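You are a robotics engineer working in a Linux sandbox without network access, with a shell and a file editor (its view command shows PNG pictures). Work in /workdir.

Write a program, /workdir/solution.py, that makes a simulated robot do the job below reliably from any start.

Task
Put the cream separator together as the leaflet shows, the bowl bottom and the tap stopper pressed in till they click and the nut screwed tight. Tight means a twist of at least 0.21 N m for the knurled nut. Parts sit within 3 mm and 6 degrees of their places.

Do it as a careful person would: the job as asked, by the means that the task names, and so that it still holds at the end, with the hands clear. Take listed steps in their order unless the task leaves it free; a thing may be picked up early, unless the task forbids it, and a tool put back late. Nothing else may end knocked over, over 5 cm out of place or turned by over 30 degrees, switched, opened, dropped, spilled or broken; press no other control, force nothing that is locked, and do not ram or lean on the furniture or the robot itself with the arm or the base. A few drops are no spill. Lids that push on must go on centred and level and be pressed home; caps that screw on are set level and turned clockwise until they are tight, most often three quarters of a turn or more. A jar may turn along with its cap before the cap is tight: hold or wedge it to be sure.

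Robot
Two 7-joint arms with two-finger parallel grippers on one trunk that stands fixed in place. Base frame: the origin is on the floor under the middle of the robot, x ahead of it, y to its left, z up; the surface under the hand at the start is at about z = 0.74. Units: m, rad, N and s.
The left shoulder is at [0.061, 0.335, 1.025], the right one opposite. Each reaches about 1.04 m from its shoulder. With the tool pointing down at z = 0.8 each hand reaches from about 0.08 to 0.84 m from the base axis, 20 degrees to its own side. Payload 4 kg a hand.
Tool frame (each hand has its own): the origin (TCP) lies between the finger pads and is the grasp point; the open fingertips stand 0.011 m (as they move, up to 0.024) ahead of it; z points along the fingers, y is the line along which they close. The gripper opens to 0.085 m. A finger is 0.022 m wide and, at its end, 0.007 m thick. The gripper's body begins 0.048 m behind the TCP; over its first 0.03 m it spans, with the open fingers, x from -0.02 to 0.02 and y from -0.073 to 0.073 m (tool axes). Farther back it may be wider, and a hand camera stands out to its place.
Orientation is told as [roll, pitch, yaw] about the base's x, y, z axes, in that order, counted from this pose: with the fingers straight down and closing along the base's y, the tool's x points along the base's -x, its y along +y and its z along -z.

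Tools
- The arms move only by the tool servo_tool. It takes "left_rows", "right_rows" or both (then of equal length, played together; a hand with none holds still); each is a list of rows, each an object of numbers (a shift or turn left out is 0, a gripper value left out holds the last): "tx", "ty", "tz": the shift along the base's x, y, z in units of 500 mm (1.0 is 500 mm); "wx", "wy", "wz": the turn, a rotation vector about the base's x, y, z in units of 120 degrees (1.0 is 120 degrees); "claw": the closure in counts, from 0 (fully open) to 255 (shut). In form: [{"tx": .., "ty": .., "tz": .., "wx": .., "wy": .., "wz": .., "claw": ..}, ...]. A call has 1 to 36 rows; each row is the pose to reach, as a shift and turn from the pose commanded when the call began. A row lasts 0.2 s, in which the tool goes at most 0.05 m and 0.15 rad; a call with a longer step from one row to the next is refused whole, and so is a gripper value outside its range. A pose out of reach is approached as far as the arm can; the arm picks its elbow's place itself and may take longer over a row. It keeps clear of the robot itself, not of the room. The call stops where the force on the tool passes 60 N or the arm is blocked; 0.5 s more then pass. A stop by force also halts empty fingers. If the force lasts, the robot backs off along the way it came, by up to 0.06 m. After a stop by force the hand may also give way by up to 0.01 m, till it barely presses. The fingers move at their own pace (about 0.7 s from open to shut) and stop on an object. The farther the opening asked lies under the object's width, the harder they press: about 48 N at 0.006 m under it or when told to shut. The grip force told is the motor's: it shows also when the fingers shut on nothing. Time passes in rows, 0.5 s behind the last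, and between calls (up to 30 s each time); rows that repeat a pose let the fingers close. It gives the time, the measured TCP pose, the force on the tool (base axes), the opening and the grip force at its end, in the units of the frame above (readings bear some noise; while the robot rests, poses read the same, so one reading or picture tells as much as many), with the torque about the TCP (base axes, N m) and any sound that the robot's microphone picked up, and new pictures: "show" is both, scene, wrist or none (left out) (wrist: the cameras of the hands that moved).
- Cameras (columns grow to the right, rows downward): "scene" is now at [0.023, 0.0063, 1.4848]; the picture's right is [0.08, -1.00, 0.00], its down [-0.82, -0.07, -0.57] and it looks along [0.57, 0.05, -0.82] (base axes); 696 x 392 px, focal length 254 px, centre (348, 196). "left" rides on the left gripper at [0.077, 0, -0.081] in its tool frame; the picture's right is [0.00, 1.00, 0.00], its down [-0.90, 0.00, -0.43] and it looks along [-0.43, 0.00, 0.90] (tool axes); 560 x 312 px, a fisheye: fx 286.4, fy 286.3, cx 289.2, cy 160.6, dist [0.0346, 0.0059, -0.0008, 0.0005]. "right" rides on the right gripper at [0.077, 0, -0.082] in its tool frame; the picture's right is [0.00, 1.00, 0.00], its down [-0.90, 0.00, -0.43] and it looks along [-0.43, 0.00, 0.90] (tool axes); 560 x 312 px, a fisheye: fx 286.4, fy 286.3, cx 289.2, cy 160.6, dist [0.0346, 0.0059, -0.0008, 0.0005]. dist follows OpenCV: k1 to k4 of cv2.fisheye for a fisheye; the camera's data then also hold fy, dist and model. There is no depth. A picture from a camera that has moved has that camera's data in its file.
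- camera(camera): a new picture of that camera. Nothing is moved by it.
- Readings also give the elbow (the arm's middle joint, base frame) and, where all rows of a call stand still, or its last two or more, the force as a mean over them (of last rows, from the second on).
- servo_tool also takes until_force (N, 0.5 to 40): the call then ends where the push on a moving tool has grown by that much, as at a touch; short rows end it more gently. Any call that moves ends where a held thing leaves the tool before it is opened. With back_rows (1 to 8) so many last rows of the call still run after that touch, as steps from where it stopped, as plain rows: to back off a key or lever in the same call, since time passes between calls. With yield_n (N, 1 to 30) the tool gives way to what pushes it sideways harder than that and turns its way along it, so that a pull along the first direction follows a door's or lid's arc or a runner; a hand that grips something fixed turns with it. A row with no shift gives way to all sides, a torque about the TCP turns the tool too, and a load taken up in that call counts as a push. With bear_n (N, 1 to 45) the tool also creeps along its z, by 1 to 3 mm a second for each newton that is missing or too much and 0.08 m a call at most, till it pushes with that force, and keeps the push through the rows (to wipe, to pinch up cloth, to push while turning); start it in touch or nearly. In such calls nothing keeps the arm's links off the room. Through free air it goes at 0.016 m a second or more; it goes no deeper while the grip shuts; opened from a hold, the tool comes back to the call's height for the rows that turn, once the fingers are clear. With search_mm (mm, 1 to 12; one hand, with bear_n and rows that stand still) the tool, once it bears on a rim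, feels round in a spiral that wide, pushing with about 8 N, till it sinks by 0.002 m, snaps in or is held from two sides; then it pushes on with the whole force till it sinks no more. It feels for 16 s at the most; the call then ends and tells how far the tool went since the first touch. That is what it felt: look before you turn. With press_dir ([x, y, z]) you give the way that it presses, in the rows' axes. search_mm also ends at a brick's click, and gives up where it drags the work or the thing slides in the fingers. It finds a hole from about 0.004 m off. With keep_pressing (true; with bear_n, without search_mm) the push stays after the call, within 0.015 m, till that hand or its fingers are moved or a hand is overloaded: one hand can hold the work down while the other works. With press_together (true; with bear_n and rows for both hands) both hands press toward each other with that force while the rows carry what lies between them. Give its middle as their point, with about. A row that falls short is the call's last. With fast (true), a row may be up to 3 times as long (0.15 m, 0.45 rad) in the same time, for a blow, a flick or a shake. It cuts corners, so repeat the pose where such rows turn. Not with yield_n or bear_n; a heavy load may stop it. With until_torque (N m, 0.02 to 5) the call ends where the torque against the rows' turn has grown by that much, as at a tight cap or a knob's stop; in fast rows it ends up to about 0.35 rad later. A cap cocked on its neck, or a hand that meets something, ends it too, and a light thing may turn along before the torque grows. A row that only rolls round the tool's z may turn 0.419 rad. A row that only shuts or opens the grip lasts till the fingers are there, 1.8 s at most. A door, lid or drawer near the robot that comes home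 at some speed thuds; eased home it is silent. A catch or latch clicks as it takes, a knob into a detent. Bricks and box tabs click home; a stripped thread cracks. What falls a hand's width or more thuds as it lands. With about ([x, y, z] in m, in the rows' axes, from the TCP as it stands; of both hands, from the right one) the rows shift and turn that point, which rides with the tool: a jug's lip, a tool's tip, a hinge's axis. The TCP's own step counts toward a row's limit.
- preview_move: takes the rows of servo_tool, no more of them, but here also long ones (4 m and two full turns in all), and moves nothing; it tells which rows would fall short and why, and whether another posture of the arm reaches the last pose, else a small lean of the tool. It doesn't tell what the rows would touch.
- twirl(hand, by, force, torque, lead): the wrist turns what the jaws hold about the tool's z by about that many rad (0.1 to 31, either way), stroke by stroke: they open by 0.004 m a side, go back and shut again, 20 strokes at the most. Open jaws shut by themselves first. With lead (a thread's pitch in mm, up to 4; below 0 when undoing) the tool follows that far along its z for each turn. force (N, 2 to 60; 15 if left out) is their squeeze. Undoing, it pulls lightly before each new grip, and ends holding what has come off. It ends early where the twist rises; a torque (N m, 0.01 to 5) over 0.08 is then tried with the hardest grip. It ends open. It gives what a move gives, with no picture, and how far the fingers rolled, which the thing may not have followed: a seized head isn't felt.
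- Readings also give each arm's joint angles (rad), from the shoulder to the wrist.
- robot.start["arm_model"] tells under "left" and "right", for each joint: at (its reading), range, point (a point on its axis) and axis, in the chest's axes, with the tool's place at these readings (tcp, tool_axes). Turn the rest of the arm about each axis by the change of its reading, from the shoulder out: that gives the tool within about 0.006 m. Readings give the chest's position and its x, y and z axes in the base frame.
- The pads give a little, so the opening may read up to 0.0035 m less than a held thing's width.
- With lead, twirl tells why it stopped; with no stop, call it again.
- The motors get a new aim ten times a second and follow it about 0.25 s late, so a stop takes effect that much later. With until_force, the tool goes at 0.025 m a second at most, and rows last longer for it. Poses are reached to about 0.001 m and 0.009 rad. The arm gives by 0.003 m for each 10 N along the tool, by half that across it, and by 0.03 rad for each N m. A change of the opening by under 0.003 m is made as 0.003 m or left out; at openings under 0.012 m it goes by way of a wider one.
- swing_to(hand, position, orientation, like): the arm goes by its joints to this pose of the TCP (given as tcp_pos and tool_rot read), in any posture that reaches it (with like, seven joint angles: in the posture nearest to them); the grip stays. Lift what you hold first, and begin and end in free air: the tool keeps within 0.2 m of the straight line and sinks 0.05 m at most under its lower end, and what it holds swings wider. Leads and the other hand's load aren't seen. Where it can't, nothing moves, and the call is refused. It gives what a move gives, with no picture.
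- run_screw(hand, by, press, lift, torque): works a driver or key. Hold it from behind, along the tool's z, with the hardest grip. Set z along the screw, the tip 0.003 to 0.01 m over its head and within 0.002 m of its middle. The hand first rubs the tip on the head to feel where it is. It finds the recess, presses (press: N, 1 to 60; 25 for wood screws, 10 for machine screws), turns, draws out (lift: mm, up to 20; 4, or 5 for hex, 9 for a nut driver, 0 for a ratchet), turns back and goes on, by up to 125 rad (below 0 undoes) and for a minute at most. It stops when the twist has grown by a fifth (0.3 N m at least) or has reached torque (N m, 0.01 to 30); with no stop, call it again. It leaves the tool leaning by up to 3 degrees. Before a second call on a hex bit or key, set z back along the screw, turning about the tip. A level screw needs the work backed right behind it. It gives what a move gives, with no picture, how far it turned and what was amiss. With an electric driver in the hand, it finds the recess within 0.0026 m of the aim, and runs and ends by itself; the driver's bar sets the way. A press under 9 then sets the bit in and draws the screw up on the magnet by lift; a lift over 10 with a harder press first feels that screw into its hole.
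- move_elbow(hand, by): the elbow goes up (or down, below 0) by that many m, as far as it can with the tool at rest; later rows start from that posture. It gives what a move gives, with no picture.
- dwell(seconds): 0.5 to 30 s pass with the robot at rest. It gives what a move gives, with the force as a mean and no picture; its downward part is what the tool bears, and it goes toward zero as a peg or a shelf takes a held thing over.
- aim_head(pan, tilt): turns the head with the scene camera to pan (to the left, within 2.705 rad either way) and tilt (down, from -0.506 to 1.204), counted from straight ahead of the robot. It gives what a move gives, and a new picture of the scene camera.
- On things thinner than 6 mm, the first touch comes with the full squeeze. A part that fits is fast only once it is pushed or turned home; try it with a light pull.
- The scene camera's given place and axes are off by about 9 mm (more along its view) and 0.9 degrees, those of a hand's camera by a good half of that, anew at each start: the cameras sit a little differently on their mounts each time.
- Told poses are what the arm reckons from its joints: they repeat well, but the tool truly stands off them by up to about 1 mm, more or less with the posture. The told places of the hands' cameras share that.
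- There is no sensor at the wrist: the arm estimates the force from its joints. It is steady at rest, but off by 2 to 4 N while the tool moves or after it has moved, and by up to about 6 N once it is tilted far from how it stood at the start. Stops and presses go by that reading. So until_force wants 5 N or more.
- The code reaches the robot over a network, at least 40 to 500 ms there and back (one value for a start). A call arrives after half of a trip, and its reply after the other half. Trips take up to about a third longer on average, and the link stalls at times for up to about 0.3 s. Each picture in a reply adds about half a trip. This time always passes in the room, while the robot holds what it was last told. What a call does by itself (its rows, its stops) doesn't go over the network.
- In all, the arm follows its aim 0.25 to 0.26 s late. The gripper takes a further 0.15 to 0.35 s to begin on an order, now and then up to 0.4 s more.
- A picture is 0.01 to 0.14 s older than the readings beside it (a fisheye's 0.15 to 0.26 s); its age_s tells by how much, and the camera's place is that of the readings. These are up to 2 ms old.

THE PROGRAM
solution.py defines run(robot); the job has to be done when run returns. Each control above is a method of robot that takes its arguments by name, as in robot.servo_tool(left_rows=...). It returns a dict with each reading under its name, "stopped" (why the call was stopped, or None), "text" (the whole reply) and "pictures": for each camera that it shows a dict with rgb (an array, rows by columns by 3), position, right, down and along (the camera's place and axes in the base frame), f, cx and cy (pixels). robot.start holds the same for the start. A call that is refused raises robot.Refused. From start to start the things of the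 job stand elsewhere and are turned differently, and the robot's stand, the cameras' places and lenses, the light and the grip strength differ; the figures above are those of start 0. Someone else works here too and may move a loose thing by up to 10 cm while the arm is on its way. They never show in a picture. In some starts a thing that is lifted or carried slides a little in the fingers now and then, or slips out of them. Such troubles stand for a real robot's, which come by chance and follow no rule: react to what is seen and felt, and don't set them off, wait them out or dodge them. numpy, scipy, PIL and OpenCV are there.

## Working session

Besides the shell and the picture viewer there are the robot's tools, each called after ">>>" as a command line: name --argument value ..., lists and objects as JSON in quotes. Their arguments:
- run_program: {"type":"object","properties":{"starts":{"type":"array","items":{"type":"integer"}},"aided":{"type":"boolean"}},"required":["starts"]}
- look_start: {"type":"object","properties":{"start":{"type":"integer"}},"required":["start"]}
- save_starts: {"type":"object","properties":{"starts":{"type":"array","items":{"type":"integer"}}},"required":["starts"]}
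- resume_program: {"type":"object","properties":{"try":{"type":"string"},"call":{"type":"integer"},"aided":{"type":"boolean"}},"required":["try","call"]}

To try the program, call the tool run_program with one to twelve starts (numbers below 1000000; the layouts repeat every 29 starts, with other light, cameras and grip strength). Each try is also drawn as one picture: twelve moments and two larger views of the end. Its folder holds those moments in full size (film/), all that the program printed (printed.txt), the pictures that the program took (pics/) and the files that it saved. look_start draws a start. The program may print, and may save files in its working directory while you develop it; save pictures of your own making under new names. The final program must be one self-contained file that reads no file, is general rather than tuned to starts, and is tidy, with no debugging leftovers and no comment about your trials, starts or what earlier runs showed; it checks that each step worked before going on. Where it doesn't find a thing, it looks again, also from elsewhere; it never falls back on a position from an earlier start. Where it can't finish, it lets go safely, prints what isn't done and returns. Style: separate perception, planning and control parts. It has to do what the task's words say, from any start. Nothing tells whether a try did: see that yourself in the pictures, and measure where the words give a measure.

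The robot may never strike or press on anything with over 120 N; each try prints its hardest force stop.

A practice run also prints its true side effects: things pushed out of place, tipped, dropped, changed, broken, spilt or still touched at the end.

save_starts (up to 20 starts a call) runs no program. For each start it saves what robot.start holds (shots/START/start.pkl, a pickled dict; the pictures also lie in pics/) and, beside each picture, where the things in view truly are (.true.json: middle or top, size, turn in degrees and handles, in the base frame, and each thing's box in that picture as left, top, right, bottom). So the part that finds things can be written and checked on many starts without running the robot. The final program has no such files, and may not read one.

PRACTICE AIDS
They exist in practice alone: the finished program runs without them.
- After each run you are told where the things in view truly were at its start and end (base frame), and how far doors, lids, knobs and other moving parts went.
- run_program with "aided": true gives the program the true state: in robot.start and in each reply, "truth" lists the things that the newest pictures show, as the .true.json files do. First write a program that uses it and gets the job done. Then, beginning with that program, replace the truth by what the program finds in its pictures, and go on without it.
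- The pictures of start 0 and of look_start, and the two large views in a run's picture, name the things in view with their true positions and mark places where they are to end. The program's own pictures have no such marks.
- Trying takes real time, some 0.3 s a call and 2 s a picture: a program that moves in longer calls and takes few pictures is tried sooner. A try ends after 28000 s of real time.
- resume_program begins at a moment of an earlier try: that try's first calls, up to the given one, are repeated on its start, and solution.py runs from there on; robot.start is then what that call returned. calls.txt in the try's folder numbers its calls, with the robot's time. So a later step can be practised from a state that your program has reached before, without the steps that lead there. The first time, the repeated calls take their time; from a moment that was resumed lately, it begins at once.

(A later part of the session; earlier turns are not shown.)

```bash
cd /workdir; cat src/f_planning.py
```

```text
# ======================================================================================
# Planning: grips, free room and ways
# ======================================================================================

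@dataclass(frozen=True)
class Grip:
    """A way to take a part, in millimetres and degrees.

    The pads close across the part's axis (radius 0) or on its wall. The point at `height` lies
    `depth` behind the fingertips. With a `band` of heights, the fingertips stop short of its far end,
    and what they cover of it is centred. The fingers lean from the part's axis, about the line
    along which they close, by one of `leans`; that line is turned by `roll` toward the part's axis.
    A high `cost` tells that the grip is not exact, which matters little on the way to the table.
    """

    radius: float
    height: float
    depth: float
    width: float
    opening: float
    leans: tuple
    band: tuple = None
    squeeze: float = 7.0
    cost: float = 0.0
    roll: float = 0.0

    @property
    def closed(self):
        """The opening that is asked for to hold the part, in metres."""
        return max(self.width - self.squeeze, 0) * MM

    def holds(self, gap):
        """Whether an opening of the closed fingers shows that the part is between them."""
        return self.closed + 0.35 * (self.width * MM - self.closed) < gap < (self.width + 6) * MM

    def tool(self, lean):
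        """The tool's pose in the part's frame."""
        R = turn([self.roll * DEG, 0, 0]) @ turn_y(lean * DEG) @ TOOL_DOWN
        tips = np.array([0, self.radius, self.height]) + self.depth * R[:, 2]
        if self.band:
            pad = np.mgrid[-11:11.1:0.5, 0:1, -PAD_LENGTH / MM:0.1:0.5].reshape(3, -1).T @ R.T
            heights, (low, high) = tips[2] + pad[:, 2], self.band
            rise = max(low - heights.min(), 0) if abs(lean) <= 90 else min(high - heights.max(), 0)
            tips += (-tips[0] - pad[np.abs(heights + rise - (low + high) / 2) <= (high - low) / 2, 0].mean(), 0, rise)
        return Pose(tips * MM - fingertip(self.width * MM) * R[:, 2], R)


class Spread(Grip):
    """A way to take a part by a hole: a corner of the shut fingertips goes in, and they open against its edge."""

    closed = 20 * MM

    def holds(self, gap):
        """The fingertips give way, so the opening tells nothing."""
        return True


@dataclass(frozen=True)
class Part:
    """What the job needs to know about a kind of part, in millimetres and degrees.

    `seat` is its height over the table when in place, `proud` how much higher it rests before it is
    pressed or screwed home, `drop` how far it may slide down by itself, and `spout` its heading on
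    the base. It is put there with a lean of at most `most_lean`; some leans have an extra cost. From
    `lookout` over its place on, nothing hides it from the hand's camera.
    """

    seat: float
    grips: tuple
    most_lean: float = 50
    lean_costs: tuple = ()
    drop: float = 0.0
    spout: float = 0.0
    proud: float = 0.0
    lookout: float = 0.0


SIDEWAYS = (60, 75, 90, 105)
UPENDED = (120, 130, 140, 160, 180)


def wall_grips(radius, width, band, opening, leans=(0, 12, 24, 36, 48, 60), **options):
    height = band[leans[0] > 90]
    return tuple(Grip(side * radius, height, 5, width, opening, leans, band, **options) for side in (-1, 1))


def skirt_grips(depth):
    return wall_grips(52.3, 3.5, (0, depth), 14, UPENDED, cost=1)


PARTS = {
    "bowl bottom": Part(92, (Grip(0, 42, 12, 14, 32, (50, 58, 66, 74, 82, 90, 100, 111, 125, 140)),
                             Grip(0, 58, 9, 14, 32, (40, 50, 58, 66, 74, 82, 90, 100, 111, 125), cost=0.3),
                             Grip(0, 72, 12, 14, 32, (0, 15, 30), cost=0.3),
                             Grip(0, 76, 8, 14, 28, (45, *SIDEWAYS, 120), cost=1.5),
                             Grip(0, 5, 6, 74, 85, (105, *UPENDED), cost=2),
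                             *(Grip(-37 * side, 7, 20, 14, 28, (0,), cost=2, roll=90 * side) for side in (-1, 1))),
                        most_lean=91, proud=7),
    "rubber ring": Part(102, (*wall_grips(33.3, 5.4, (0.6, 5.6), 15, (0, 24, 36, 42, 48, 55, 62)),
                              Grip(0, 3, 3, 72, 85, (0, 48, 55, 62, 70), (0.6, 5.6), cost=4)), drop=5),
    "milk distributor": Part(106, (Grip(0, 38, 12, 21, 40, (0, 10, 20, 30, 40, 50, *SIDEWAYS)),
                                   Grip(0, 42, 6, 21, 36, (0, 20, 40, *SIDEWAYS, 120), cost=0.5),
                                   Grip(0, 1, 4.5, 54, 66, (105, *UPENDED), squeeze=5, cost=1))),
    "cone disc": Part(111, (Grip(0, 1, 4.5, 56, 68, (0, 8, 16, 24, *SIDEWAYS, *UPENDED), squeeze=5),), drop=18),
    "necked disc": Part(135, (Grip(0, 22, 5, 28.7, 44, (0, 10, 20, 30, 45), (16.5, 28.4)),
                              Grip(0, 27, 5, 28.7, 44, SIDEWAYS, cost=1),
                              Grip(0, 1, 4.5, 56, 68, (*SIDEWAYS, *UPENDED), squeeze=5, cost=1))),
    "bowl hood": Part(107, (Grip(0, 55, 5, 39, 56, (0, 10, 20, 30, 40), (49, 61.5)),
                            Grip(0, 58, 6, 39, 56, SIDEWAYS, cost=1),
                            Grip(0, 14, 10, 72, 85, (0, 30, *SIDEWAYS, *UPENDED), cost=1.5))),
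    "knurled nut": Part(168.5, (Grip(0, 6.5, 5, 32, 46, (0, 1.5, 3, 12, 24, 36, 48, 132, 140, 160, 180), (1.6, 11.4)),
                                Grip(0, 6.5, 6, 32, 46, (*SIDEWAYS, 120))),
                        most_lean=3, lean_costs=((1.5, 3), (3, 6)), proud=9),
    "skim milk spout": Part(90.5, (*wall_grips(56.9, 3.7, (55, 67.6), 14), *skirt_grips(5.5),
                                   *wall_grips(54.7, 7.8, (0, 24), 18, UPENDED)), spout=180),
    "cream spout": Part(152.3, (*wall_grips(56.8, 3.7, (19, 35.4), 15), *skirt_grips(5.5)), spout=235),
    "float chamber": Part(181.5, (*wall_grips(57.3, 3, (29.5, 39.2), 15), *skirt_grips(5.5))),
    "milk float": Part(193, (Grip(0, 20, 4, 12.6, 30, (0, 10, 20, 30, 38, 46, 55), (16, 24.2)),
                             Grip(0, 7, 5, 50, 64, (0, 15, 30), (1.6, 12), cost=1),
                             Grip(0, 6, 5, 50, 64, (*SIDEWAYS, *UPENDED), cost=1)), drop=12),
    "milk tank": Part(214, (Grip(0, 17, 5, 25, 42, (0, 6, 12, 18, 24), (10.5, 26)),
                            *wall_grips(86, 3, (62, 92.5), 18, cost=8), *skirt_grips(3.4))),
    "tap stopper": Part(224, (Grip(0, 96, 8, 25.5, 40, (0, 15, 30, 40, 50, 58, 66, 76, 90, 105)),
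                              Grip(0, 96, 3, 25.5, 40, (40, 50, 58, 66, 76, 90, 105, 120), cost=0.3),
                              *(Grip(0, z, 3, 12, 26, (70, 90, 110, 130, 160, 180), cost=2) for z in (25, 60))),
                        most_lean=67, lean_costs=((30, 2), (40, 2), (50, 2)), proud=7, lookout=90),
}

FORK = Grip(0, 10, 6, 16, 34, (0, 15, 30, 45, 60, 75))
KNOB = Grip(0, 96, 8, 25.5, 40, (-45, -30, -15, 0, 15, 30, 45))
DISC_HOLE = Spread(0, 12, 5, 0, 0, (-40, -30, -22, 22, 30, 40), (12.7, 16.7))

STEPS = ("bowl bottom", "rubber ring", "milk distributor", *["cone disc"] * 6, "necked disc", "bowl hood",
         "knurled nut", "skim milk spout", "cream spout", "float chamber", "milk float", "milk tank", "tap stopper")
DISC_PITCH = 4 * MM


def seats_on(base):
    """Every part in its place, in the order of the leaflet."""
    return [Thing(name, SHAPES[name], Pose(base.p + (PARTS[name].seat * MM + DISC_PITCH * STEPS[:k].count(name)) * UP,
                                           turn_z(base.yaw + PARTS[name].spout * DEG))) for k, name in enumerate(STEPS)]


FINE_TURNS = [Pose(R=turn_z(angle)) for angle in np.arange(0, 360, 3) * DEG]
TURNS = FINE_TURNS[::5]
BODY_SHAPE = Shape(HAND_BODY)
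FOREARM_SHAPE = Shape([rod(WHITE, 48, (0, 0, z), (0, 0, z + 30)) for z in range(-30, 300, 30)])
AMPLE = 8 * MM
STANDOFF = 45 * MM
PRESS_REACH = 12 * MM
MOST_DROP = 40 * MM
DETOUR_COST = 4.0


@lru_cache(maxsize=None)
def finger_shapes(gap_mm):
    return Shape(finger_pads(gap_mm * MM)), Shape(finger_links(gap_mm * MM))


class Obstacles:
    """The table and some things on it, made ready for many checks of distance."""

    def __init__(self, things):
        self.things = list(things)
        self.hulls = [thing.pose.place(thing.shape.hull) for thing in self.things]
        self.low = np.reshape([hull.min(0) for hull in self.hulls], (-1, 3))
        self.high = np.reshape([hull.max(0) for hull in self.hulls], (-1, 3))

    def room(self, shape, pose, limit=AMPLE):
        """The distance of a shape at a pose from the nearest obstacle (below 0 in overlap), up to a limit."""
        points = pose.place(shape.hull)
        low, high = points.min(0), points.max(0)
        room, reach = min(limit, low[2] - TABLE), max(limit, 0)
        for k in np.nonzero(((self.low < high + reach) & (self.high > low - reach)).all(1))[0]:
            thing = self.things[k]
            for solid, local in ((thing.shape, thing.pose.local(points)), (shape, pose.local(self.hulls[k]))):
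                near = ((local > solid.low - reach) & (local < solid.high + reach)).all(1)
                if near.any():
                    room = min(room, solid.distance(local[near]).min())
        return room

    def hand_room(self, kinematics, pose, gap, limit=AMPLE):
        """How much room the hand and forearm have beyond the least that each piece of them needs."""
        pads, links = finger_shapes(round(gap / MM))
        room = limit
        for shape, need in ((BODY_SHAPE, 6 * MM), (pads, 0.5 * MM), (links, 2 * MM), (FOREARM_SHAPE, 25 * MM)):
            if room > -3 * MM:
                at = kinematics.forearm(pose) if shape is FOREARM_SHAPE else pose
                room = self.room(shape, at, room + need) - need
        return room


def upright_frame(thing):
    """The thing's pose, turned about its own axis so that its y is level, if its shape allows that."""
    pose = thing.pose
    return Pose(pose.p, turn_z(heading(pose.axis)) @ turn_y(pose.tilt)) if thing.shape.symmetric else pose


def change(shape, before, after):
    """The least motion that takes a shape from one pose to another."""
    R = turn(swing(before.axis, after.axis)) @ before.R if shape.symmetric else after.R
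    return Pose(after.p, R) @ before.inverse()


def resting_pose(shape, R):
    """The pose of a turned shape that rests on the table, with its centre over the base frame's origin."""
    return Pose([*-(R @ shape.centre)[:2], TABLE - (shape.hull @ R[2]).min()], R)


def rest_tilt(name):
    """The tilt, in degrees, in which a part is best left on the table."""
    return RESTING_TILTS[name][0] if name == "tap stopper" else 0


def settled(thing):
    """The thing as it comes to rest when it is let go on the table."""
    pose, rest = thing.pose, rest_tilt(thing.name) * DEG
    if abs(pose.tilt - rest) > 60 * DEG:
        return thing
    R = turn(level(heading(pose.axis) + np.pi / 2) * (rest - pose.tilt)) @ pose.R
    return thing.at(resting_pose(thing.shape, R).shifted(thing.centre * (1, 1, 0)))


@dataclass
class Stop:
    """Where the tool takes or leaves a part (with the part's pose), and the way back from there."""

    tool: Pose
    part: Pose
    way: np.ndarray
    cost: float
    drop: float = 0.0


@dataclass
class Transfer:
    hand: str
    grip: Grip
    pick: Stop
    place: Stop
    cost: float
    final: bool = True


class Planner:
    """Chooses hands, grips and ways among the things that are known."""

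    def __init__(self, kinematics, things, shunned):
        self.kinematics, self.things, self.shunned = kinematics, things, shunned

    def obstacles(self, *left_out):
        return Obstacles(thing for thing in self.things if thing not in left_out)

    def ease(self, hand, tools):
        """The cost of tool poses: the arm's strain, the tool's tilt, reaching across, and past trouble."""
        kinematics = self.kinematics[hand]
        p, R = np.array([tool.p for tool in tools]), np.array([tool.R for tool in tools])
        tilt = np.arccos(np.clip(-R[:, 2, 2], -1, 1))
        across = np.maximum(-np.sign(kinematics.shoulder[1]) * p[:, 1], 0)
        spin = kinematics.upright_posture(p, R)[0][:, 6]
        trouble = sum(2 * np.exp(-((p - pose.p) ** 2).sum(1) / 0.1 ** 2 - ((R - pose.R) ** 2).sum((1, 2)) / 0.3)
                      for side, pose in self.shunned if side == hand)
        return (kinematics.strain(p, R) + 0.8 * tilt ** 2 + 3 * R[:, 2, 1] ** 2 + (across / 0.15) ** 2 + trouble
                + 0.08 * spin ** 2 + np.where((across > 0.25) | (tilt > 92 * DEG), np.inf, 0))

    def stop(self, hand, thing, grip, part, tool, obstacles, most_drop=0.0, straight_up=False):
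        """Checks the room for taking or leaving the thing at a pose. Returns None if there is too little."""
        kinematics, opening = self.kinematics[hand], grip.opening * MM
        drop = 0.0
        while (room := min(obstacles.hand_room(kinematics, tool.raised(drop), gap)
                           for gap in (grip.width * MM, opening))) <= 0:
            drop += max(1.5 * MM, 0.1 * MM - room)
            if drop > most_drop:
                return None
        itself = Obstacles([thing.at(part.raised(drop))])
        snug = min(obstacles.room(thing.shape, part), 0) - MM
        up = unit(UP - tool.R[:, 1] * tool.R[2, 1])
        stops = []
        for extra, way in ((0, up), (0.3, -tool.axis))[:1 if straight_up else 2]:
            least = room
            for back in (0.0, 0.012, 0.026, STANDOFF):
                away = tool.raised(drop).shifted(back * way)
                last = min(near.hand_room(kinematics, away, opening) for near in (itself, obstacles))
                least = min(least, last + 2 * MM)
                if least <= 2 * MM * (room > 2 * MM) or obstacles.room(thing.shape, part.shifted(back * way)) < snug:
                    break
            else:
                if np.isfinite(kinematics.strain(away.p, away.R)):
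                    crowding = 1.0 * (1 - min(least / (4 * MM), 1)) ** 2 + 0.3 * (1 - least / AMPLE)
                    narrow = 2.0 * max(1 - last / (5 * MM), 0)
                    stops.append(Stop(tool, part, way, extra + narrow + crowding * (drop == 0) + drop / 0.02, drop))
                    if not narrow:
                        break
        return min(stops, key=lambda stop: stop.cost, default=None)

    def best_stop(self, hand, thing, grip, parts, tools, ease, obstacles, bound, **options):
        best = None
        for k in np.argsort(ease):
            if ease[k] >= (min(best.cost - 0.15 - best.drop / 0.02, bound) if best else bound):
                break
            stop = self.stop(hand, thing, grip, parts[k], tools[k], obstacles, **options)
            if stop:
                stop.cost += ease[k]
                best = stop if best is None or stop.cost < best.cost else best
        return best

    def grasps(self, part):
        """Every hand, grip and lean for a part, with the tool's pose in the part's frame."""
        for grip in part.grips:
            for lean in sorted({sign * lean for lean in grip.leans for sign in (-1, 1)} - {-180}):
< truncated lines 313-347 >
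...    bound = best.cost - 0.2
        return best

    def free_places(self, thing, region, count=4):
        """Clear spots on the table, well apart, the handiest first."""
        taken, places = cv2.dilate((~region).astype(np.uint8), None, iterations=6), []
        for other in self.things:
            if other is not thing:
                cells = np.array(cell_of(other.pose.place(other.shape.hull))[::-1], np.int32).T
                cv2.fillConvexPoly(taken, cv2.convexHull(np.ascontiguousarray(cells)), 1)
        room = cv2.distanceTransform(1 - taken, cv2.DIST_L2, 3) * CELL - thing.shape.radius
        reach = np.min([np.linalg.norm(GRID - k.shoulder[:2], axis=2) for k in self.kinematics.values()], axis=0)
        worth = (np.minimum(room, 0.08) - 0.6 * np.maximum(np.abs(reach - 0.5) - 0.08, 0)
                 - 0.1 * np.linalg.norm(GRID - thing.centre[:2], axis=2))
        worth[room < 0.012] = -np.inf
        while len(places) < count and np.isfinite(worth.max()):
            places.append(GRID.reshape(-1, 2)[worth.argmax()])
            worth[near_cells(places[-1], 0.12)] = -np.inf
        return places

    def settings(self, hand, thing, grip, held, places):
        """Poses of a part and of the tool that holds it, with costs, for leaving the part at some places.

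        It is left as it usually rests, or so tilted that it falls into that attitude, or else as it lies now; one that
        is upside down may be laid on its side. One that lies is best taken again with its top toward a shoulder.
        """
        rest, now = rest_tilt(thing.name), round(thing.pose.tilt / DEG)
        tilts = {now: 6} if now < 125 else {now: 15, 85: 7}
        tilts.update({rest + tilt: 2 * (tilt / 45) ** 2 for tilt in (0, 15, 30, 45, 55)})
        fingers_down = turn_z(-heading(held.axis - 0.1 * held.R[:, 0]))
        hand_points = np.vstack([BODY_SHAPE.hull, finger_shapes(grip.opening)[1].hull])
        parts, tools, costs = [], [], []
        for tilt, cost in tilts.items():
            part = resting_pose(thing.shape, turn_y(tilt * DEG) @ fingers_down)
            tool = part @ held
            drop = max(0, TABLE + 6 * MM - tool.place(hand_points)[:, 2].min())
            if drop < MOST_DROP and tool.axis[2] < 0.05:
                for (k, place), spin in itertools.product(enumerate(places), TURNS[::2]):
                    move = Pose([*place, 0], spin.R)
                    home = self.kinematics["left" if place[1] > 0 else "right"].shoulder[:2] - place
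                    askew = 1 - np.cos(heading(spin.R @ part.axis) - heading(home))
                    parts.append(move @ part)
                    tools.append(move @ tool)
                    costs.append(cost + drop / 0.03 + 0.3 * k + 2 * askew * (60 < tilt < 150))
        return parts, tools, self.ease(hand, tools) + costs if tools else np.array([np.inf])

    def set_down(self, hand, thing, grip, held, places, bound=20.0):
        """The best stop for leaving a thing, which is held in a given way, at one of some free places."""
        choices = (hand, thing, grip, *self.settings(hand, thing, grip, held, places), self.obstacles(thing))
        stop = self.best_stop(*choices, bound, most_drop=MOST_DROP)
        gentler = self.best_stop(*choices, min(stop.cost, bound)) if stop and stop.drop else None
        return gentler or stop

    def put_aside(self, thing, region):
        """The best hand and grip for moving the thing to a free place and righting it, or None."""
        return self.to_peg(thing) or self.to_table(thing, region) or self.to_table(thing, region, spins=FINE_TURNS)

    def to_peg(self, thing):
        """Hangs a cone disc up again by its hole. The pads get no hold on a rim that lies on the ground."""
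        if thing.name != "cone disc" or thing.pose.tilt > 40 * DEG or self.can_take(thing):
            return None
        board = next(other for other in self.things if other.name == "board")
        start, obstacles, drop, choices = upright_frame(thing), self.obstacles(thing, board), 4 * MM, []
        pegs = [Pose(board.pose.place(np.multiply(place, MM))) for place in BOARD_PLACES[thing.name]]
        for peg in [peg for peg in pegs if obstacles.room(thing.shape, peg) >= AMPLE]:
            for spin, lean in itertools.product(TURNS[::2], DISC_HOLE.leans):
                first = start @ spin @ DISC_HOLE.tool(lean)
                last = change(thing.shape, start, peg) @ first
                way = [first, first.raised(STANDOFF), last.raised(STANDOFF), last.raised(drop)]
                choices.append((10 * np.linalg.norm(peg.p - start.p), way))
        hand, way = self.handiest(choices, DISC_HOLE.closed, thing)
        if not hand:
            return None
        first, last = way[0], way[-1].raised(-drop)
        return Transfer(hand, DISC_HOLE, Stop(first, start, UP, 0),
                        Stop(last, last @ first.inverse() @ start, UP, 0, drop), 0, final=False)

    def to_table(self, thing, region, bound=20.0, spins=TURNS):
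        start, obstacles, places = upright_frame(thing), self.obstacles(thing), self.free_places(thing, region)
        options, best = [], None
        for hand, grip, _, held in self.grasps(PARTS[thing.name]):
            tools = [start @ spin @ held for spin in spins]
            ease = self.ease(hand, tools) + min(grip.cost, 2)
            if ease.min() < bound:
                rest = self.settings(hand, thing, grip, held, places)[2].min()
                options.append((ease.min() + rest, rest, hand, grip, tools, ease))
        for least, rest, hand, grip, tools, ease in sorted(options, key=lambda option: option[0]):
            if least >= bound:
                break
            pick = self.best_stop(hand, thing, grip, [start] * len(tools), tools, ease, obstacles, bound - rest)
            place = pick and self.set_down(hand, thing, grip, start.inverse() @ pick.tool, places, bound - pick.cost)
            if place and pick.cost + place.cost < bound:
                best = Transfer(hand, grip, pick, place, pick.cost + place.cost, final=False)
                bound = best.cost - 0.2
        return best

    def detour(self, thing, seat, region, bound):
        """A transfer to a free place from which the thing gets to its seat, both for less than the bound; or None."""
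        for _ in range(6):
            first = self.to_table(thing, region, min(bound, 20))
            if not first:
                break
            left = settled(thing.at(first.place.part))
            if self.to_seat(left, seat, min(bound - first.cost, 14), moved=thing):
                return first
            region = region & ~near_cells(left.centre, 0.15)
        return None

    def next_transfer(self, thing, seat, region):
        """Brings the thing to its seat or, if that is too awkward, to where it can be taken better."""
        direct = self.to_seat(thing, seat)
        spare = direct.cost - DETOUR_COST if direct else np.inf
        return spare > 0 and self.detour(thing, seat, region, spare) or direct or self.put_aside(thing, region)

    def handiest(self, choices, gap, *left_out):
        """Of some series of tool poses, each with a cost, the easiest that has room, and the hand for it."""
        obstacles = self.obstacles(*left_out)
        rated = [(cost + self.ease(hand, poses).mean(), hand, poses) for cost, poses in choices for hand in HANDS]
        for cost, hand, poses in sorted(rated, key=lambda choice: choice[0]):
            if np.isfinite(cost) and all(obstacles.hand_room(self.kinematics[hand], pose, gap) > 0 for pose in poses):
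                return hand, poses
        return None, None

    def press(self, point):
        """A hand, and poses on its way down to a point with shut fingertips, as upright as the arm allows."""
        choices = []
        for side, lean in itertools.product(range(0, 360, 30), range(-30, 31, 5)):
            R = tool_axes(side * DEG, lean * DEG)
            tool = Pose(point - R @ (-np.clip(lean / 20, -1, 1) * 9 * MM, 0, fingertip(0)), R)
            choices.append((0.15 * abs(lean), [tool.raised(STANDOFF), tool.raised(PRESS_REACH)]))
        return self.handiest(choices, 0.0)

    def turn_by_pipe(self, spout, angle):
        """A hand and its poses for turning a spout with open fingers: over the pipe's end, along the arc, and away."""
        pipe, choices = spout.shape.pipe, []
        end = spout.pose @ Pose((pipe.high[0] - 15 * MM, 0, pipe.low[2]))
        play = np.sign(angle) * (FORK.opening - FORK.width) / 2 * MM * spout.pose.R[:, 1]
        for spin, lean in itertools.product((0, np.pi), FORK.leans):
            first = end @ Pose(R=turn_z(spin)) @ FORK.tool(lean * np.cos(spin))
            arc = [first.shifted(play).turned(turn_z(share * angle), spout.pose.p) for share in np.linspace(0, 1, 7)]
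            last = first.turned(turn_z(angle), spout.pose.p)
            over, away = (pose.shifted(-STANDOFF * pose.axis) for pose in (first, last))
            choices.append((0.0, [over, first, *arc, last, away]))
        return self.handiest(choices, FORK.opening * MM, spout)

    def shift_by_knob(self, stopper, shift):
        """A hand and its poses for shifting the stopper with what it is fast in: over it, at it, shifted, and away."""
        choices = []
        for spin, lean in itertools.product(TURNS[::2], KNOB.leans):
            first = stopper.pose @ spin @ KNOB.tool(lean)
            last = first.shifted(shift)
            choices.append((0.02 * abs(lean), [first.raised(STANDOFF), first, last, last.raised(STANDOFF)]))
        return self.handiest(choices, KNOB.opening * MM, stopper)

    def hover(self, hand, thing, target, tool):
        """How far over its target a part is clear of all that it goes onto or into and, if the arm can, in view."""
        obstacles = self.obstacles()
        for height in np.arange(0.12, 0.014, -0.004):
            if obstacles.room(thing.shape, target.raised(height), 0.011) < 0.01:
                break
        higher = np.arange(PARTS[thing.name].lookout * MM, height, -0.01)
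        reached = [rise for rise in higher if np.isfinite(self.kinematics[hand].strain(tool.p + rise * UP, tool.R))]
        return max([height + 0.004, *reached])

    def viewpoints(self, hand, mount, thing, distance, earlier):
        """Tool poses that have the thing in view at about a distance, each with a cost."""
        obstacles, centre = self.obstacles(), thing.centre
        points = thing.pose.place(thing.shape.skin[::len(thing.shape.skin) // 30 + 1])
        poses = [Pose(centre - R @ (0.015, 0, ahead + 0.4 * thing.shape.radius), R)
                 for side, lean in itertools.product(range(0, 360, 30), (-10, 10, 30))
                 for R in [tool_axes(side * DEG, lean * DEG)] for ahead in (distance, distance + 0.08)]
        sights = unit([(pose @ mount).p - centre for pose in poses])
        costs = self.ease(hand, poses) + np.tile((0, 1.5), len(poses) // 2)
        for view in earlier:
            costs += 3 * np.exp(-((sights - unit(view.camera.p - centre)) ** 2).sum(1) / 0.4 ** 2)
        choices = []
        for k in np.argsort(costs):
            if np.isfinite(costs[k]) and len(choices) < 8 and obstacles.hand_room(
                    self.kinematics[hand], poses[k], MAX_GAP, 0.021) > 0.02:
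                eye = (poses[k] @ mount).p
                hidden = hidden_by([other for other in self.things if other is not thing], points, eye)
                choices.append((costs[k] + 4 * hidden.mean(), poses[k]))
        return choices

    def ways(self, hand, start, goal):
        """Ways from one tool pose to another, the lowest first: up, across and down."""
        kinematics, low, high = self.kinematics[hand], *sorted((start.p[2], goal.p[2]))
        for height in sorted({*(low + np.arange(0, 0.5, 0.03)), high}):
            a, b = (kinematics.eased(pose, height) if height > pose.p[2] else pose for pose in (start, goal))
            up = [*glide(start, a, 0.025), a] if a is not start else []
            down = [b, *glide(b, goal, 0.02)] if b is not goal else []
            yield [*up, *glide(a, b), *down]
            yield [*up, *kinematics.sweep(a, b), *down]
            for share in (0.5, 0.1, 0.9) if height >= high else ():
                middle = a.p + share * (b.p - a.p)
                easy = kinematics.within_reach(Pose(middle, tool_axes(heading(middle - kinematics.shoulder), 20 * DEG)),
                                               0.66)
                yield [*up, *kinematics.sweep(a, easy), *kinematics.sweep(easy, b), *down]

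    def route(self, hand, start, goal, gap, held=None):
        """The lowest way with room from one tool pose to another, or None.

        The pose of a held thing is given in the tool's frame. Near the two ends, as little room will
        do as there is at the end itself.
        """
        kinematics, obstacles, limit = self.kinematics[hand], self.obstacles(), 0.03

        def rooms(pose):
            return np.array([obstacles.hand_room(kinematics, pose, gap, limit),
                             obstacles.room(held.shape, pose @ held.pose, limit) if held else limit])

        def need(pose):
            return np.minimum(margin, np.min([room - 2 * MM + widening * max(np.hypot(*(pose.p - end.p)[:2]) - 0.01, 0)
                                              for end, room in ends], axis=0))

        def is_clear(path):
            found = np.zeros((len(path), 2))
            for k in np.argsort(np.abs(np.arange(len(path)) - len(path) // 2) % 4, kind="stable"):
                found[k] = rooms(path[k])
                if (found[k] < need(path[k])).any():
                    return False
            between = (pose for k, (a, b) in enumerate(zip(path, path[1:])) if found[k:k + 2].min() < limit - MM
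                       for pose in glide(a, b, 8 * MM, 0.05)[:-1])
            return all((rooms(pose) >= 0.7 * need(pose) - MM).all() for pose in between)

        def way_out(end):
            """The poses that lead sideways from an end to where the way up is free."""
            for distance, angle in [(0, 0), *itertools.product((0.025, 0.05, 0.08, 0.12), range(0, 360, 30))]:
                aside = [end, *glide(end, end.shifted(distance * level(angle * DEG)), 0.015)]
                path = aside + glide(aside[-1], kinematics.eased(aside[-1], end.p[2] + 0.12), 0.025)
                if kinematics.can_follow(path) and is_clear(path):
                    return aside
            return [end]

        ends = [(end, rooms(end)) for end in (start, goal)]
        for margin, widening, dodge in ((0.02, 0.15, False), (0.008, 0.04, False), (0.005, 0.03, True), (0, 0, True)):
            first, last = (way_out(end) if dodge else [end] for end in (start, goal))
            for middle in self.ways(hand, first[-1], last[-1]):
                path = [*first, *middle, *last[-2::-1]]
                if kinematics.can_follow(path) and is_clear(path):
                    return path[1:]
        return None
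```

```bash
cd /workdir; sed -n 305,352p src/f_planning.py; cat src/g_control.py
```

```text
                stop.cost += ease[k]
                best = stop if best is None or stop.cost < best.cost else best
        return best

    def grasps(self, part):
        """Every hand, grip and lean for a part, with the tool's pose in the part's frame."""
        for grip in part.grips:
            for lean in sorted({sign * lean for lean in grip.leans for sign in (-1, 1)} - {-180}):
                yield from ((hand, grip, lean, grip.tool(lean)) for hand in HANDS)

    def can_take(self, thing, *left_out, bound=7.0):
        """Whether some grip on the thing has room and is not too awkward, if some other things were gone."""
        start, obstacles = upright_frame(thing), self.obstacles(thing, *left_out)
        for hand, grip, _, held in self.grasps(PARTS[thing.name]):
            tools = [start @ spin @ held for spin in TURNS]
            if self.best_stop(hand, thing, grip, [start] * len(tools), tools, self.ease(hand, tools), obstacles, bound):
                return True
        return False

    def to_seat(self, thing, seat, bound=14.0, moved=None):
        """The best hand and grip for bringing the thing to its seat, or None if none costs under the bound."""
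        part, start = PARTS[thing.name], upright_frame(thing)
        obstacles = self.obstacles(thing, moved)
        spins, azimuths = (TURNS, TURNS[:1]) if thing.shape.symmetric else (TURNS[:1], TURNS)
        picks, places = [start @ spin for spin in spins], [seat @ spin for spin in spins]
        options = []
        for (hand, grip, lean, held), azimuth in itertools.product(self.grasps(part), azimuths):
            if abs(lean) <= part.most_lean:
                tools = [[pose @ azimuth @ held for pose in poses] for poses in (picks, places)]
                ease = [self.ease(hand, poses) for poses in tools]
                ease[1] += dict(part.lean_costs).get(abs(lean), 0)
                options.append((grip.cost + ease[0].min() + ease[1].min(), hand, grip, tools, ease))
        best = None
        for least, hand, grip, tools, ease in sorted(options, key=lambda option: option[0]):
            if least >= bound:
                break
            place = self.best_stop(hand, thing, grip, places, tools[1], ease[1], obstacles,
                                   bound - grip.cost - ease[0].min(), most_drop=part.drop * MM, straight_up=True)
            pick = place and self.best_stop(hand, thing, grip, picks, tools[0], ease[0], obstacles,
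                                            bound - grip.cost - place.cost)
            if pick and grip.cost + pick.cost + place.cost < bound:
                best = Transfer(hand, grip, pick, place, grip.cost + pick.cost + place.cost)
                bound = best.cost - 0.2
        return best

    def free_places(self, thing, region, count=4):
        """Clear spots on the table, well apart, the handiest first."""
        taken, places = cv2.dilate((~region).astype(np.uint8), None, iterations=6), []


# ======================================================================================
# Control
# ======================================================================================

class Rig:
    """The robot, its latest readings and its two arms."""

    def __init__(self, robot):
        self.robot = robot
        self.readings = dict(robot.start)
        self.fastened = False
        self.arms = {hand: Arm(self, hand) for hand in HANDS}

    def call(self, tool, **arguments):
        reply = getattr(self.robot, tool)(**arguments)
        self.readings.update(reply)
        self.fastened |= any(line.startswith("heard") and ("snap" in line or "click" in line)
                             for line in reply["text"].splitlines())
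        return reply


class Arm:
    """One arm with its gripper and camera.

    `aim` is the pose that it was last told to hold; `offset` is what its readings lack to agree with the other arm's.
    """

    def __init__(self, rig, hand):
        self.rig, self.hand, self.offset = rig, hand, np.zeros(3)
        start = rig.readings
        chest = Pose(start["chest position"], np.array(start["chest axes"]).T)
        self.kinematics = Kinematics(start["arm_model"][hand], chest)
        self.side = 1 if hand == "left" else -1
        picture = start["pictures"][hand]
        axes = Rotation.from_matrix(np.c_[picture["right"], picture["down"], picture["along"]]).as_matrix()
        self.mount = self.pose.inverse() @ Pose(picture["position"], axes)
        self.gains = np.ones(3, np.float32)
        self.aim = self.pose
        self.parking = Pose((0.47, 0.5 * self.side, TABLE + 0.4), tool_axes(0, 15 * DEG))

    def read(self, name):
        return np.array(self.rig.readings[f"{self.hand}_{name}"], float)

    @property
    def pose(self):
        return Pose(self.read("tcp_pos") + self.offset,
                    Rotation.from_euler("xyz", self.read("tool_rot")).as_matrix() @ TOOL_DOWN)

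    @property
    def gap(self):
        return float(self.read("finger_gap"))

    @property
    def twisted(self):
        """Whether the upper arm has wound itself far from the posture that is planned with."""
        return np.abs(self.read("joint angles")[[0, 2]]).max() > 2.1

    def play(self, poses, gap=None, **options):
        """One call of rows through the poses."""
        rows = []
        for pose in poses:
            shift, twist = (pose.p - self.aim.p) / 0.5, rotvec_of(pose.R @ self.aim.R.T) / (120 * DEG)
            rows.append(dict(zip(("tx", "ty", "tz", "wx", "wy", "wz"), map(float, (*shift, *twist)))))
            if gap is not None:
                rows[-1]["claw"] = int(np.clip(round(255 * (1 - gap / MAX_GAP)), 0, 255))
        reply = self.rig.call("servo_tool", **{f"{self.hand}_rows": rows}, **options)
        astray = np.linalg.norm(self.pose.p - poses[-1].p) > 8 * MM or np.linalg.norm(
            rotvec_of(self.pose.R @ poses[-1].R.T)) > 0.06
        self.aim = self.pose if reply["stopped"] or astray or "bear_n" in options else poses[-1]

    def follow(self, path, gap=None, **options):
        """Goes along a path, in as many calls as it takes. Tells whether it got to the end."""
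        while path:
            count = 0
            while count < min(36, len(path)) and np.linalg.norm(rotvec_of(path[count].R @ self.aim.R.T)) < 2.4:
                count += 1
            part, path = path[:count], path[count:]
            self.play(part, gap, **options)
            if self.aim is not part[-1]:
                return False
        return True

    def move(self, goal, gap=None, step=0.04, **options):
        return self.follow(glide(self.aim, goal, step), gap, **options)

    def grip(self, gap):
        self.play([self.aim], gap)

    def rest(self):
        self.play([self.aim] * 2)

    def bear(self, force, rows=3, **options):
        """Pushes straight down with a force. The arm gives twice as much along the tool as across it."""
        way = unit(-UP - self.aim.axis * self.aim.axis[2])
        self.play([self.aim] * rows, bear_n=force, press_dir=way.tolist(), **options)

    def twirl(self, angle, torque, lead):
        """Turns what the fingers hold clockwise, stroke by stroke. Tells why it stopped, if it did."""
        reply = self.rig.call("twirl", hand=self.hand, by=angle, force=20, torque=torque, lead=lead / MM)
        self.aim = self.pose
        return reply["stopped"] or ""

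    def swing_to(self, goal):
        """Goes by the joints to the goal, in the posture with the elbow up."""
        like, _ = self.kinematics.upright_posture(goal.p, goal.R)
        try:
            self.rig.call("swing_to", hand=self.hand, position=(goal.p - self.offset).tolist(), like=like.tolist(),
                          orientation=Rotation.from_matrix(goal.R @ TOOL_DOWN).as_euler("xyz").tolist())
        except self.rig.robot.Refused:
            return False
        self.aim = goal if np.linalg.norm(self.pose.p - goal.p) < 3 * MM else self.pose
        return self.aim is goal

    def look(self):
        self.rest()
        picture = self.rig.call("camera", camera=self.hand)["pictures"][self.hand]
        return View(picture, self.pose, self.mount, self.gap, self.gains)
```

```bash
cd /workdir; sed -n 1,340p src/h_job.py
```

```text
# ======================================================================================
# The job
# ======================================================================================

NUT = "knurled nut"
CLICKING = ("bowl bottom", "tap stopper")
ON_LOOSE_PARTS = STEPS[STEPS.index("cream spout"):]
ATTEMPTS = 20
SEARCHES = 3
TOUCH = 8.0
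PULL = 18.0
NUT_TORQUE = 0.35
NUT_LEAD = 1.2 * MM
SPOUT_PLAY = 2.5 * DEG
TANK_PLAY = 1.3 * MM
TALLEST_PART = 0.1


class Setback(Exception):
    """A step did not go as meant; it can be tried again."""


class Impasse(Exception):
    """The job cannot go on."""


@dataclass
class Load:
    """A part in the fingers, with its pose in the tool's frame and the plan for it."""

    arm: Arm
    plan: Transfer
    grasped: Thing
    held: Thing
    setbacks: int = 0

    @property
    def thing(self):
        return self.held.at(self.arm.pose @ self.held.pose)


def sits(thing, seat, proud=0.0):
    """Whether the thing is on the seat, or no more than so many millimetres proud of it."""
    off = (thing.pose.p - seat.pose.p) / MM
    turned = 0 if thing.shape.symmetric else wrap(thing.pose.yaw - seat.pose.yaw)
    return (thing.name == seat.name and np.hypot(*off[:2]) < 2.7 and -2.7 < off[2] < 2.7 + proud
            and thing.pose.tilt < 5 * DEG and abs(turned) < 15 * DEG)


class Job:
    def __init__(self, robot):
        self.rig = Rig(robot)
        self.arms = self.rig.arms
        self.scene = self.active = self.load = None
        self.seats, self.shunned, self.reachable, self.surveys = [], [], [], 0
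        self.stack_in_doubt, self.misseatings, self.faults = False, 0, []

    @property
    def planner(self):
        return Planner({hand: arm.kinematics for hand, arm in self.arms.items()}, self.scene.things, self.shunned)

    @property
    def seat(self):
        """The part that is due, in its place."""
        return self.seats[len(self.scene.mounted)]

    def off_axis(self, point):
        return np.linalg.norm((point - self.scene.base.pose.p)[:2])

    def setback(self, what, arm, pose):
        """A setback that later plans keep away from the tool pose for."""
        self.shunned.append((arm.hand, pose))
        return Setback(what)

    # ---------------------------------------------------------------- getting about

    def go(self, arm, goal, gap=None):
        """Takes the arm, and what it holds, to a pose by a way with room. An empty hand feels its way down."""
        self.use(arm)
        if arm.twisted and goal is not arm.parking:
            self.park(arm)
        held = self.load and self.load.held
        path = self.planner.route(arm.hand, arm.aim, goal, max(arm.gap, gap or 0), held)
        if path is None:
            raise self.setback("no way has enough room", arm, goal)
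        free = len(path)
        while not held and free and path[free - 1].p[2] < TABLE + TALLEST_PART + fingertip(0):
            free -= 1
        if arm.follow(path[:free], gap) and arm.follow(path[free:], gap, until_force=2 * TOUCH):
            return
        self.stack_in_doubt |= self.off_axis(arm.pose.p) < 0.2
        if held:
            self.check_grip()
        arm.move(arm.kinematics.eased(arm.aim, arm.aim.p[2] + STANDOFF), step=0.02)
        raise self.setback("the arm was stopped on its way", arm, goal)

    def park(self, arm):
        """Takes the arm aside and puts its elbow up again."""
        self.go(arm, arm.parking)
        arm.swing_to(arm.parking)

    def use(self, arm):
        """Only one arm is over the table at a time."""
        if self.active not in (None, arm):
            self.park(self.active)
        self.active = arm

    # ---------------------------------------------------------------- looking

    def survey(self, arm):
        """Pictures of the arm's half of the table from high above, each time from a little elsewhere."""
        views, shift = [], (0, 0.04, -0.04)[self.surveys // 2 % 3]
        for x, y, lean in ((0.52, 0.42, 20), (0.76, 0.42, 28), (0.76, 0.12, 28), (0.52, 0.12, 20)):
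            R = tool_axes(0, lean * DEG)
            eye = np.array([x - abs(shift), (y + shift) * arm.side, TABLE + 0.46])
            arm.move(Pose(eye - R @ arm.mount.p, R))
            views.append(arm.look())
        arm.move(arm.parking)
        arm.gains[:] = colour_gains(views)
        self.surveys += 1
        return views

    def calibrate(self, arm, base):
        """Looks at the base from all around to learn where the hand's camera sits. Returns the base as seen."""
        top, views = base.pose.p + 0.096 * UP, []
        outward = heading(top - arm.kinematics.shoulder)
        above = arm.kinematics.within_reach(Pose(top + 0.25 * UP, tool_axes(outward, 10 * DEG)))
        arm.move(above)
        for side, lean, ahead in ((0, 25, 0.11), (75, 15, 0.09), (130, -15, 0.09), (0, 10, 0.07), (-75, 15, 0.09),
                                  (-130, -15, 0.09)):
            R = turn(level(outward - np.pi / 2) * 12 * DEG * (side != 0)) @ tool_axes(outward + side * DEG, lean * DEG)
            arm.move(arm.kinematics.within_reach(Pose(top - ahead * R[:, 2], R)), MAX_GAP if side else 0.03)
            views.append(arm.look())
        arm.move(above)
        arm.move(arm.parking)
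        base = base.at(base.pose)
        calibrate(arm.mount, views, [base], [stiffness((0.02, 0.02, 0.5 * MM), (0.002, 0.002, 0.1))], views[:2])
        return judge(base, views, ())

    def take_stock(self):
        """Finds the base, calibrates both cameras and arms on it, and notes where everything lies."""
        for arm in self.arms.values():
            arm.move(arm.aim.raised(max(0.0, TABLE + 0.38 - arm.aim.p[2])))
            arm.swing_to(arm.parking) or arm.move(arm.parking)
        for _ in range(3):
            views = {hand: self.survey(arm) for hand, arm in self.arms.items()}
            base = find_fixture("base", views["left"] + views["right"], np.arange(0, 360, 10) * DEG)
            print(f"  base stencil {base.score:.2f}")
            if base.score < SURE:
                continue
            left, right = (self.calibrate(self.arms[hand], base) for hand in HANDS)
            print(f"  base seen {left.score:.2f} {right.score:.2f} {(left.pose.p - right.pose.p) / MM}")
            if min(left.score, right.score) > 0.6 * SURE and np.linalg.norm(left.pose.p - right.pose.p) < 6 * MM:
                break
        else:
            raise Impasse("the base is nowhere to be seen")
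        base.pose = Pose([*(left.pose.p + right.pose.p)[:2] / 2, TABLE],
                         turn_z(heading(left.pose.R[:, 0] + right.pose.R[:, 0])))
        for arm, seen in zip(self.arms.values(), (left, right)):
            arm.offset = (base.pose.p - seen.pose.p) * (1, 1, 0)
            arm.aim = arm.aim.shifted(arm.offset)
            for view in views[arm.hand]:
                view.tool = view.tool.shifted(arm.offset)
                vars(view).pop("open_mask", None)
        self.scene, self.seats = Scene(base, views["left"] + views["right"]), seats_on(base.pose)

    def inspect(self, thing, views, count, distance=0.14, loyalty=0.7):
        """Adds pictures of the thing, from sides that the views lack, till there are so many."""
        while len(views) < count:
            choices = [(cost + (3 if views else loyalty) * (arm is not self.active), arm, pose)
                       for arm in self.arms.values()
                       for cost, pose in self.planner.viewpoints(arm.hand, arm.mount, thing, distance, views)]
            if not choices:
                raise Setback(f"the {thing.name} is out of the cameras' reach")
            _, arm, pose = min(choices, key=lambda choice: choice[0])
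            self.go(arm, pose, MAX_GAP)
            views.append(arm.look())
        return views

    def peek(self, thing, count, distance=0.14):
        """Pictures of where a thing may be: as many of those asked for as can be had, perhaps none."""
        views = []
        with suppress(Setback):
            self.inspect(thing, views, count, distance)
        return views

    def places_to_search(self, name, last_seen):
        """Takes pictures of ever wider places. Yields them, each time with a region and a kind of ground."""
        scene, shape = self.scene, SHAPES[name]
        if last_seen is not None and (views := self.peek(Thing(name, shape, Pose([*last_seen[:2], TABLE + 0.03])),
                                                         3, 0.28)):
            for thing in [thing for thing in scene.loose if np.linalg.norm((thing.centre - last_seen)[:2]) < 0.2]:
                scene.confirm(thing, views, views)
            yield views, OpenGround, scene.everywhere & near_cells(last_seen, 0.22)
            yield views, Ledges, near_cells(last_seen, 0.16)
        views = []
        for arm in self.arms.values():
            self.go(arm, arm.parking, MAX_GAP)
            views += self.survey(arm)
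        yield views, OpenGround, scene.everywhere
        yield views, Ledges, scene.everywhere
        for angle in np.arange(45, 360, 90) * DEG:
            foot = scene.base.pose.p + 0.07 * level(angle)
            if views := self.peek(Thing(name, shape, Pose(foot)), 2, 0.18):
                yield views, OpenGround, near_cells(foot, 0.08)
                yield views, Ledges, near_cells(foot, 0.08)

    def candidates(self, name, last_seen):
        """Searches for a part, and yields what a close look makes of each likely find."""
        scene = self.scene
        for views, ground, region in self.places_to_search(name, last_seen):
            found = scene.search(name, views, ground, region, RESTING_TILTS[name])
            if not found or found.score < PLAIN:
                found = scene.search(name, views, ground, region, all_tilts(name))
            if found and found.score > 0.7 * SURE and (views := self.peek(found, 2)):
                yield scene.weigh(fit_fallen(found, views, scene.around(found)), views)

    def look_again(self, lost):
        """Finds a part that is not where it was: on its seat, if it was near there, or anywhere else; or not at all."""
        if lost.name == self.seat.name and self.off_axis(lost.centre) < 0.1:
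            found = fit_seated(self.seat, self.inspect(self.seat, [], 2, 0.1), self.scene.around(self.seat))
            if shows_on_seat(found) and self.scene.is_new(found) and (found.score > SURE or sits(found, self.seat)):
                return found
        return next((found for found in self.candidates(lost.name, lost.centre) if found.score > SURE), None)

    def look_for(self, name):
        """Searches everywhere till a part is found. As a last resort, the best of the faint finds will do."""
        faint = []
        for _ in range(SEARCHES):
            for found in self.candidates(name, None):
                if found.score > SURE:
                    return found
                faint += [found] * (found.score > CHANCE)
        if not faint:
            raise Impasse(f"the {name} is nowhere to be seen")
        return max(faint, key=lambda found: found.score)

    def weed_out(self):
        """Has a close look at the parts that were seen only faintly, in case one was mistaken for another."""
        for thing in [thing for thing in self.scene.loose if thing.score < PLAIN and thing.name not in BOARD_PLACES]:
            if fit_resting(thing, self.inspect(thing, [], 2), self.scene.around(thing)).score < SURE:
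                self.scene.lose(thing)
                raise Setback(f"what seemed to be the {thing.name} is something else")

    def check_around(self, thing, views):
        """Brings the thing and its neighbours up to date with the last of the views."""
        for other in list(self.scene.loose):
            if np.linalg.norm(other.centre - thing.centre) < other.shape.radius + thing.shape.radius + 0.04:
                self.scene.confirm(other, views, views[-1:])
        if self.scene.missing:
            raise self.setback(f"the {self.scene.missing[0].name} is not where it was", self.active, self.active.aim)

    # ---------------------------------------------------------------- taking and putting

    def take(self, thing, aside=False):
        """Has a close look at the thing, plans its transfer to its seat or aside, grips it and lifts it."""
        scene = self.scene
        views = self.inspect(thing, [], 1 + (thing.pose.tilt > 3 * DEG))
        self.check_around(thing, views)
        if thing.score < FAIR:
            thing.pose = fit_tipped(thing, self.inspect(thing, views, len(views) + 1), scene.around(thing)).pose
        plan = (self.planner.put_aside(thing, scene.table) if aside
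                else self.planner.next_transfer(thing, self.seat.pose, scene.table))
        if not plan:
            raise self.setback(f"no grip on the {thing.name} has room", self.active, self.active.aim)
        arm, grip, way, planned = self.arms[plan.hand], plan.grip, plan.pick.way, thing.pose
        self.go(arm, plan.pick.tool.shifted(STANDOFF * way), grip.opening * MM)
        self.check_around(thing, [*views, arm.look()])
        tool = change(thing.shape, planned, thing.pose) @ plan.pick.tool
        if rows_between(tool, plan.pick.tool, 5 * MM) > 1:
            raise Setback(f"the {thing.name} lies otherwise than planned for")
        self.stack_in_doubt |= self.off_axis(thing.centre) < 0.07
        near, back = (tool.shifted(share * STANDOFF * way) for share in (0.6, 1))
        if not arm.follow(glide(arm.aim, near) + glide(near, tool, 0.01), until_force=TOUCH + 2):
            arm.move(back)
            raise self.setback(f"the fingers met something on the way to the {thing.name}", arm, tool)
        arm.grip(grip.closed)
        scene.loose.remove(thing)
        if not grip.holds(arm.gap):
            arm.grip(grip.opening * MM)
            arm.move(back)
            scene.missing.append(thing)
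            scene.misses += [thing] * (thing.score < PLAIN)
            raise self.setback(f"the fingers did not close on the {thing.name}", arm, tool)
        grasped = thing.at(arm.pose.inverse() @ thing.pose)
        self.load = Load(arm, plan, grasped, grasped)
        if not arm.move(back, step=0.015, until_force=PULL):
            self.check_grip()
            arm.move(tool, step=0.01)
            self.leave_stuck(thing)
        self.check_load()

    def leave_stuck(self, thing):
        """Lets go of a part that does not come. On its seat it is fast then, or is the nut and wants turning on."""
        arm, way = self.load.arm, self.load.plan.pick.way
        if sits(thing, self.seat, PARTS[thing.name].proud):
            self.rig.fastened = thing.name in CLICKING or thing.name == NUT and self.screw_tight()
        self.release(self.load.thing.pose, way)
        raise self.setback(f"the {thing.name} does not come loose", arm, arm.aim)

    def check_grip(self):
        """Makes sure that the part is still between the fingers."""
        load = self.load
        load.arm.rest()
        if not load.plan.grip.holds(load.arm.gap):
            self.scene.missing.append(load.thing)
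            self.load = None
            raise Setback(f"the {load.held.name} slipped out of the fingers")

    def check_load(self):
        """Sees how the part sits in the fingers now."""
        load = self.load
        view = load.arm.look()
        if not load.plan.grip.holds(load.arm.gap):
            self.check_grip()
        found, slid = fit_held(load.grasped, view, self.scene.around(load.thing))
        if found.score > CHANCE:
            load.held, load.grasped = found, found if slid else load.grasped

    def tool_for(self, target, near):
        """The tool pose, close to a given one, with which the held part is at the target."""
        held = self.load.held
        return change(held.shape, near @ held.pose, target) @ near

    def set_aside(self):
        """Changes the plan for the held part: it goes to a free place on the table."""
        load, planner = self.load, self.planner
        places = planner.free_places(load.thing, self.scene.table)
        stop = planner.set_down(load.arm.hand, load.thing, load.plan.grip, load.held.pose.inverse(), places)
        load.plan.place, load.plan.final = stop or load.plan.pick, False

    def put(self):
        """Brings the held part over its target, lowers it there and lets go. Returns the part."""
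        load = self.load
        arm, plan = load.arm, load.plan
        target = self.seat.pose if plan.final else plan.place.part
        tool = self.tool_for(target, plan.place.tool)
        hover = max(self.planner.hover(arm.hand, load.held, target, tool), plan.place.drop + 0.012)
```

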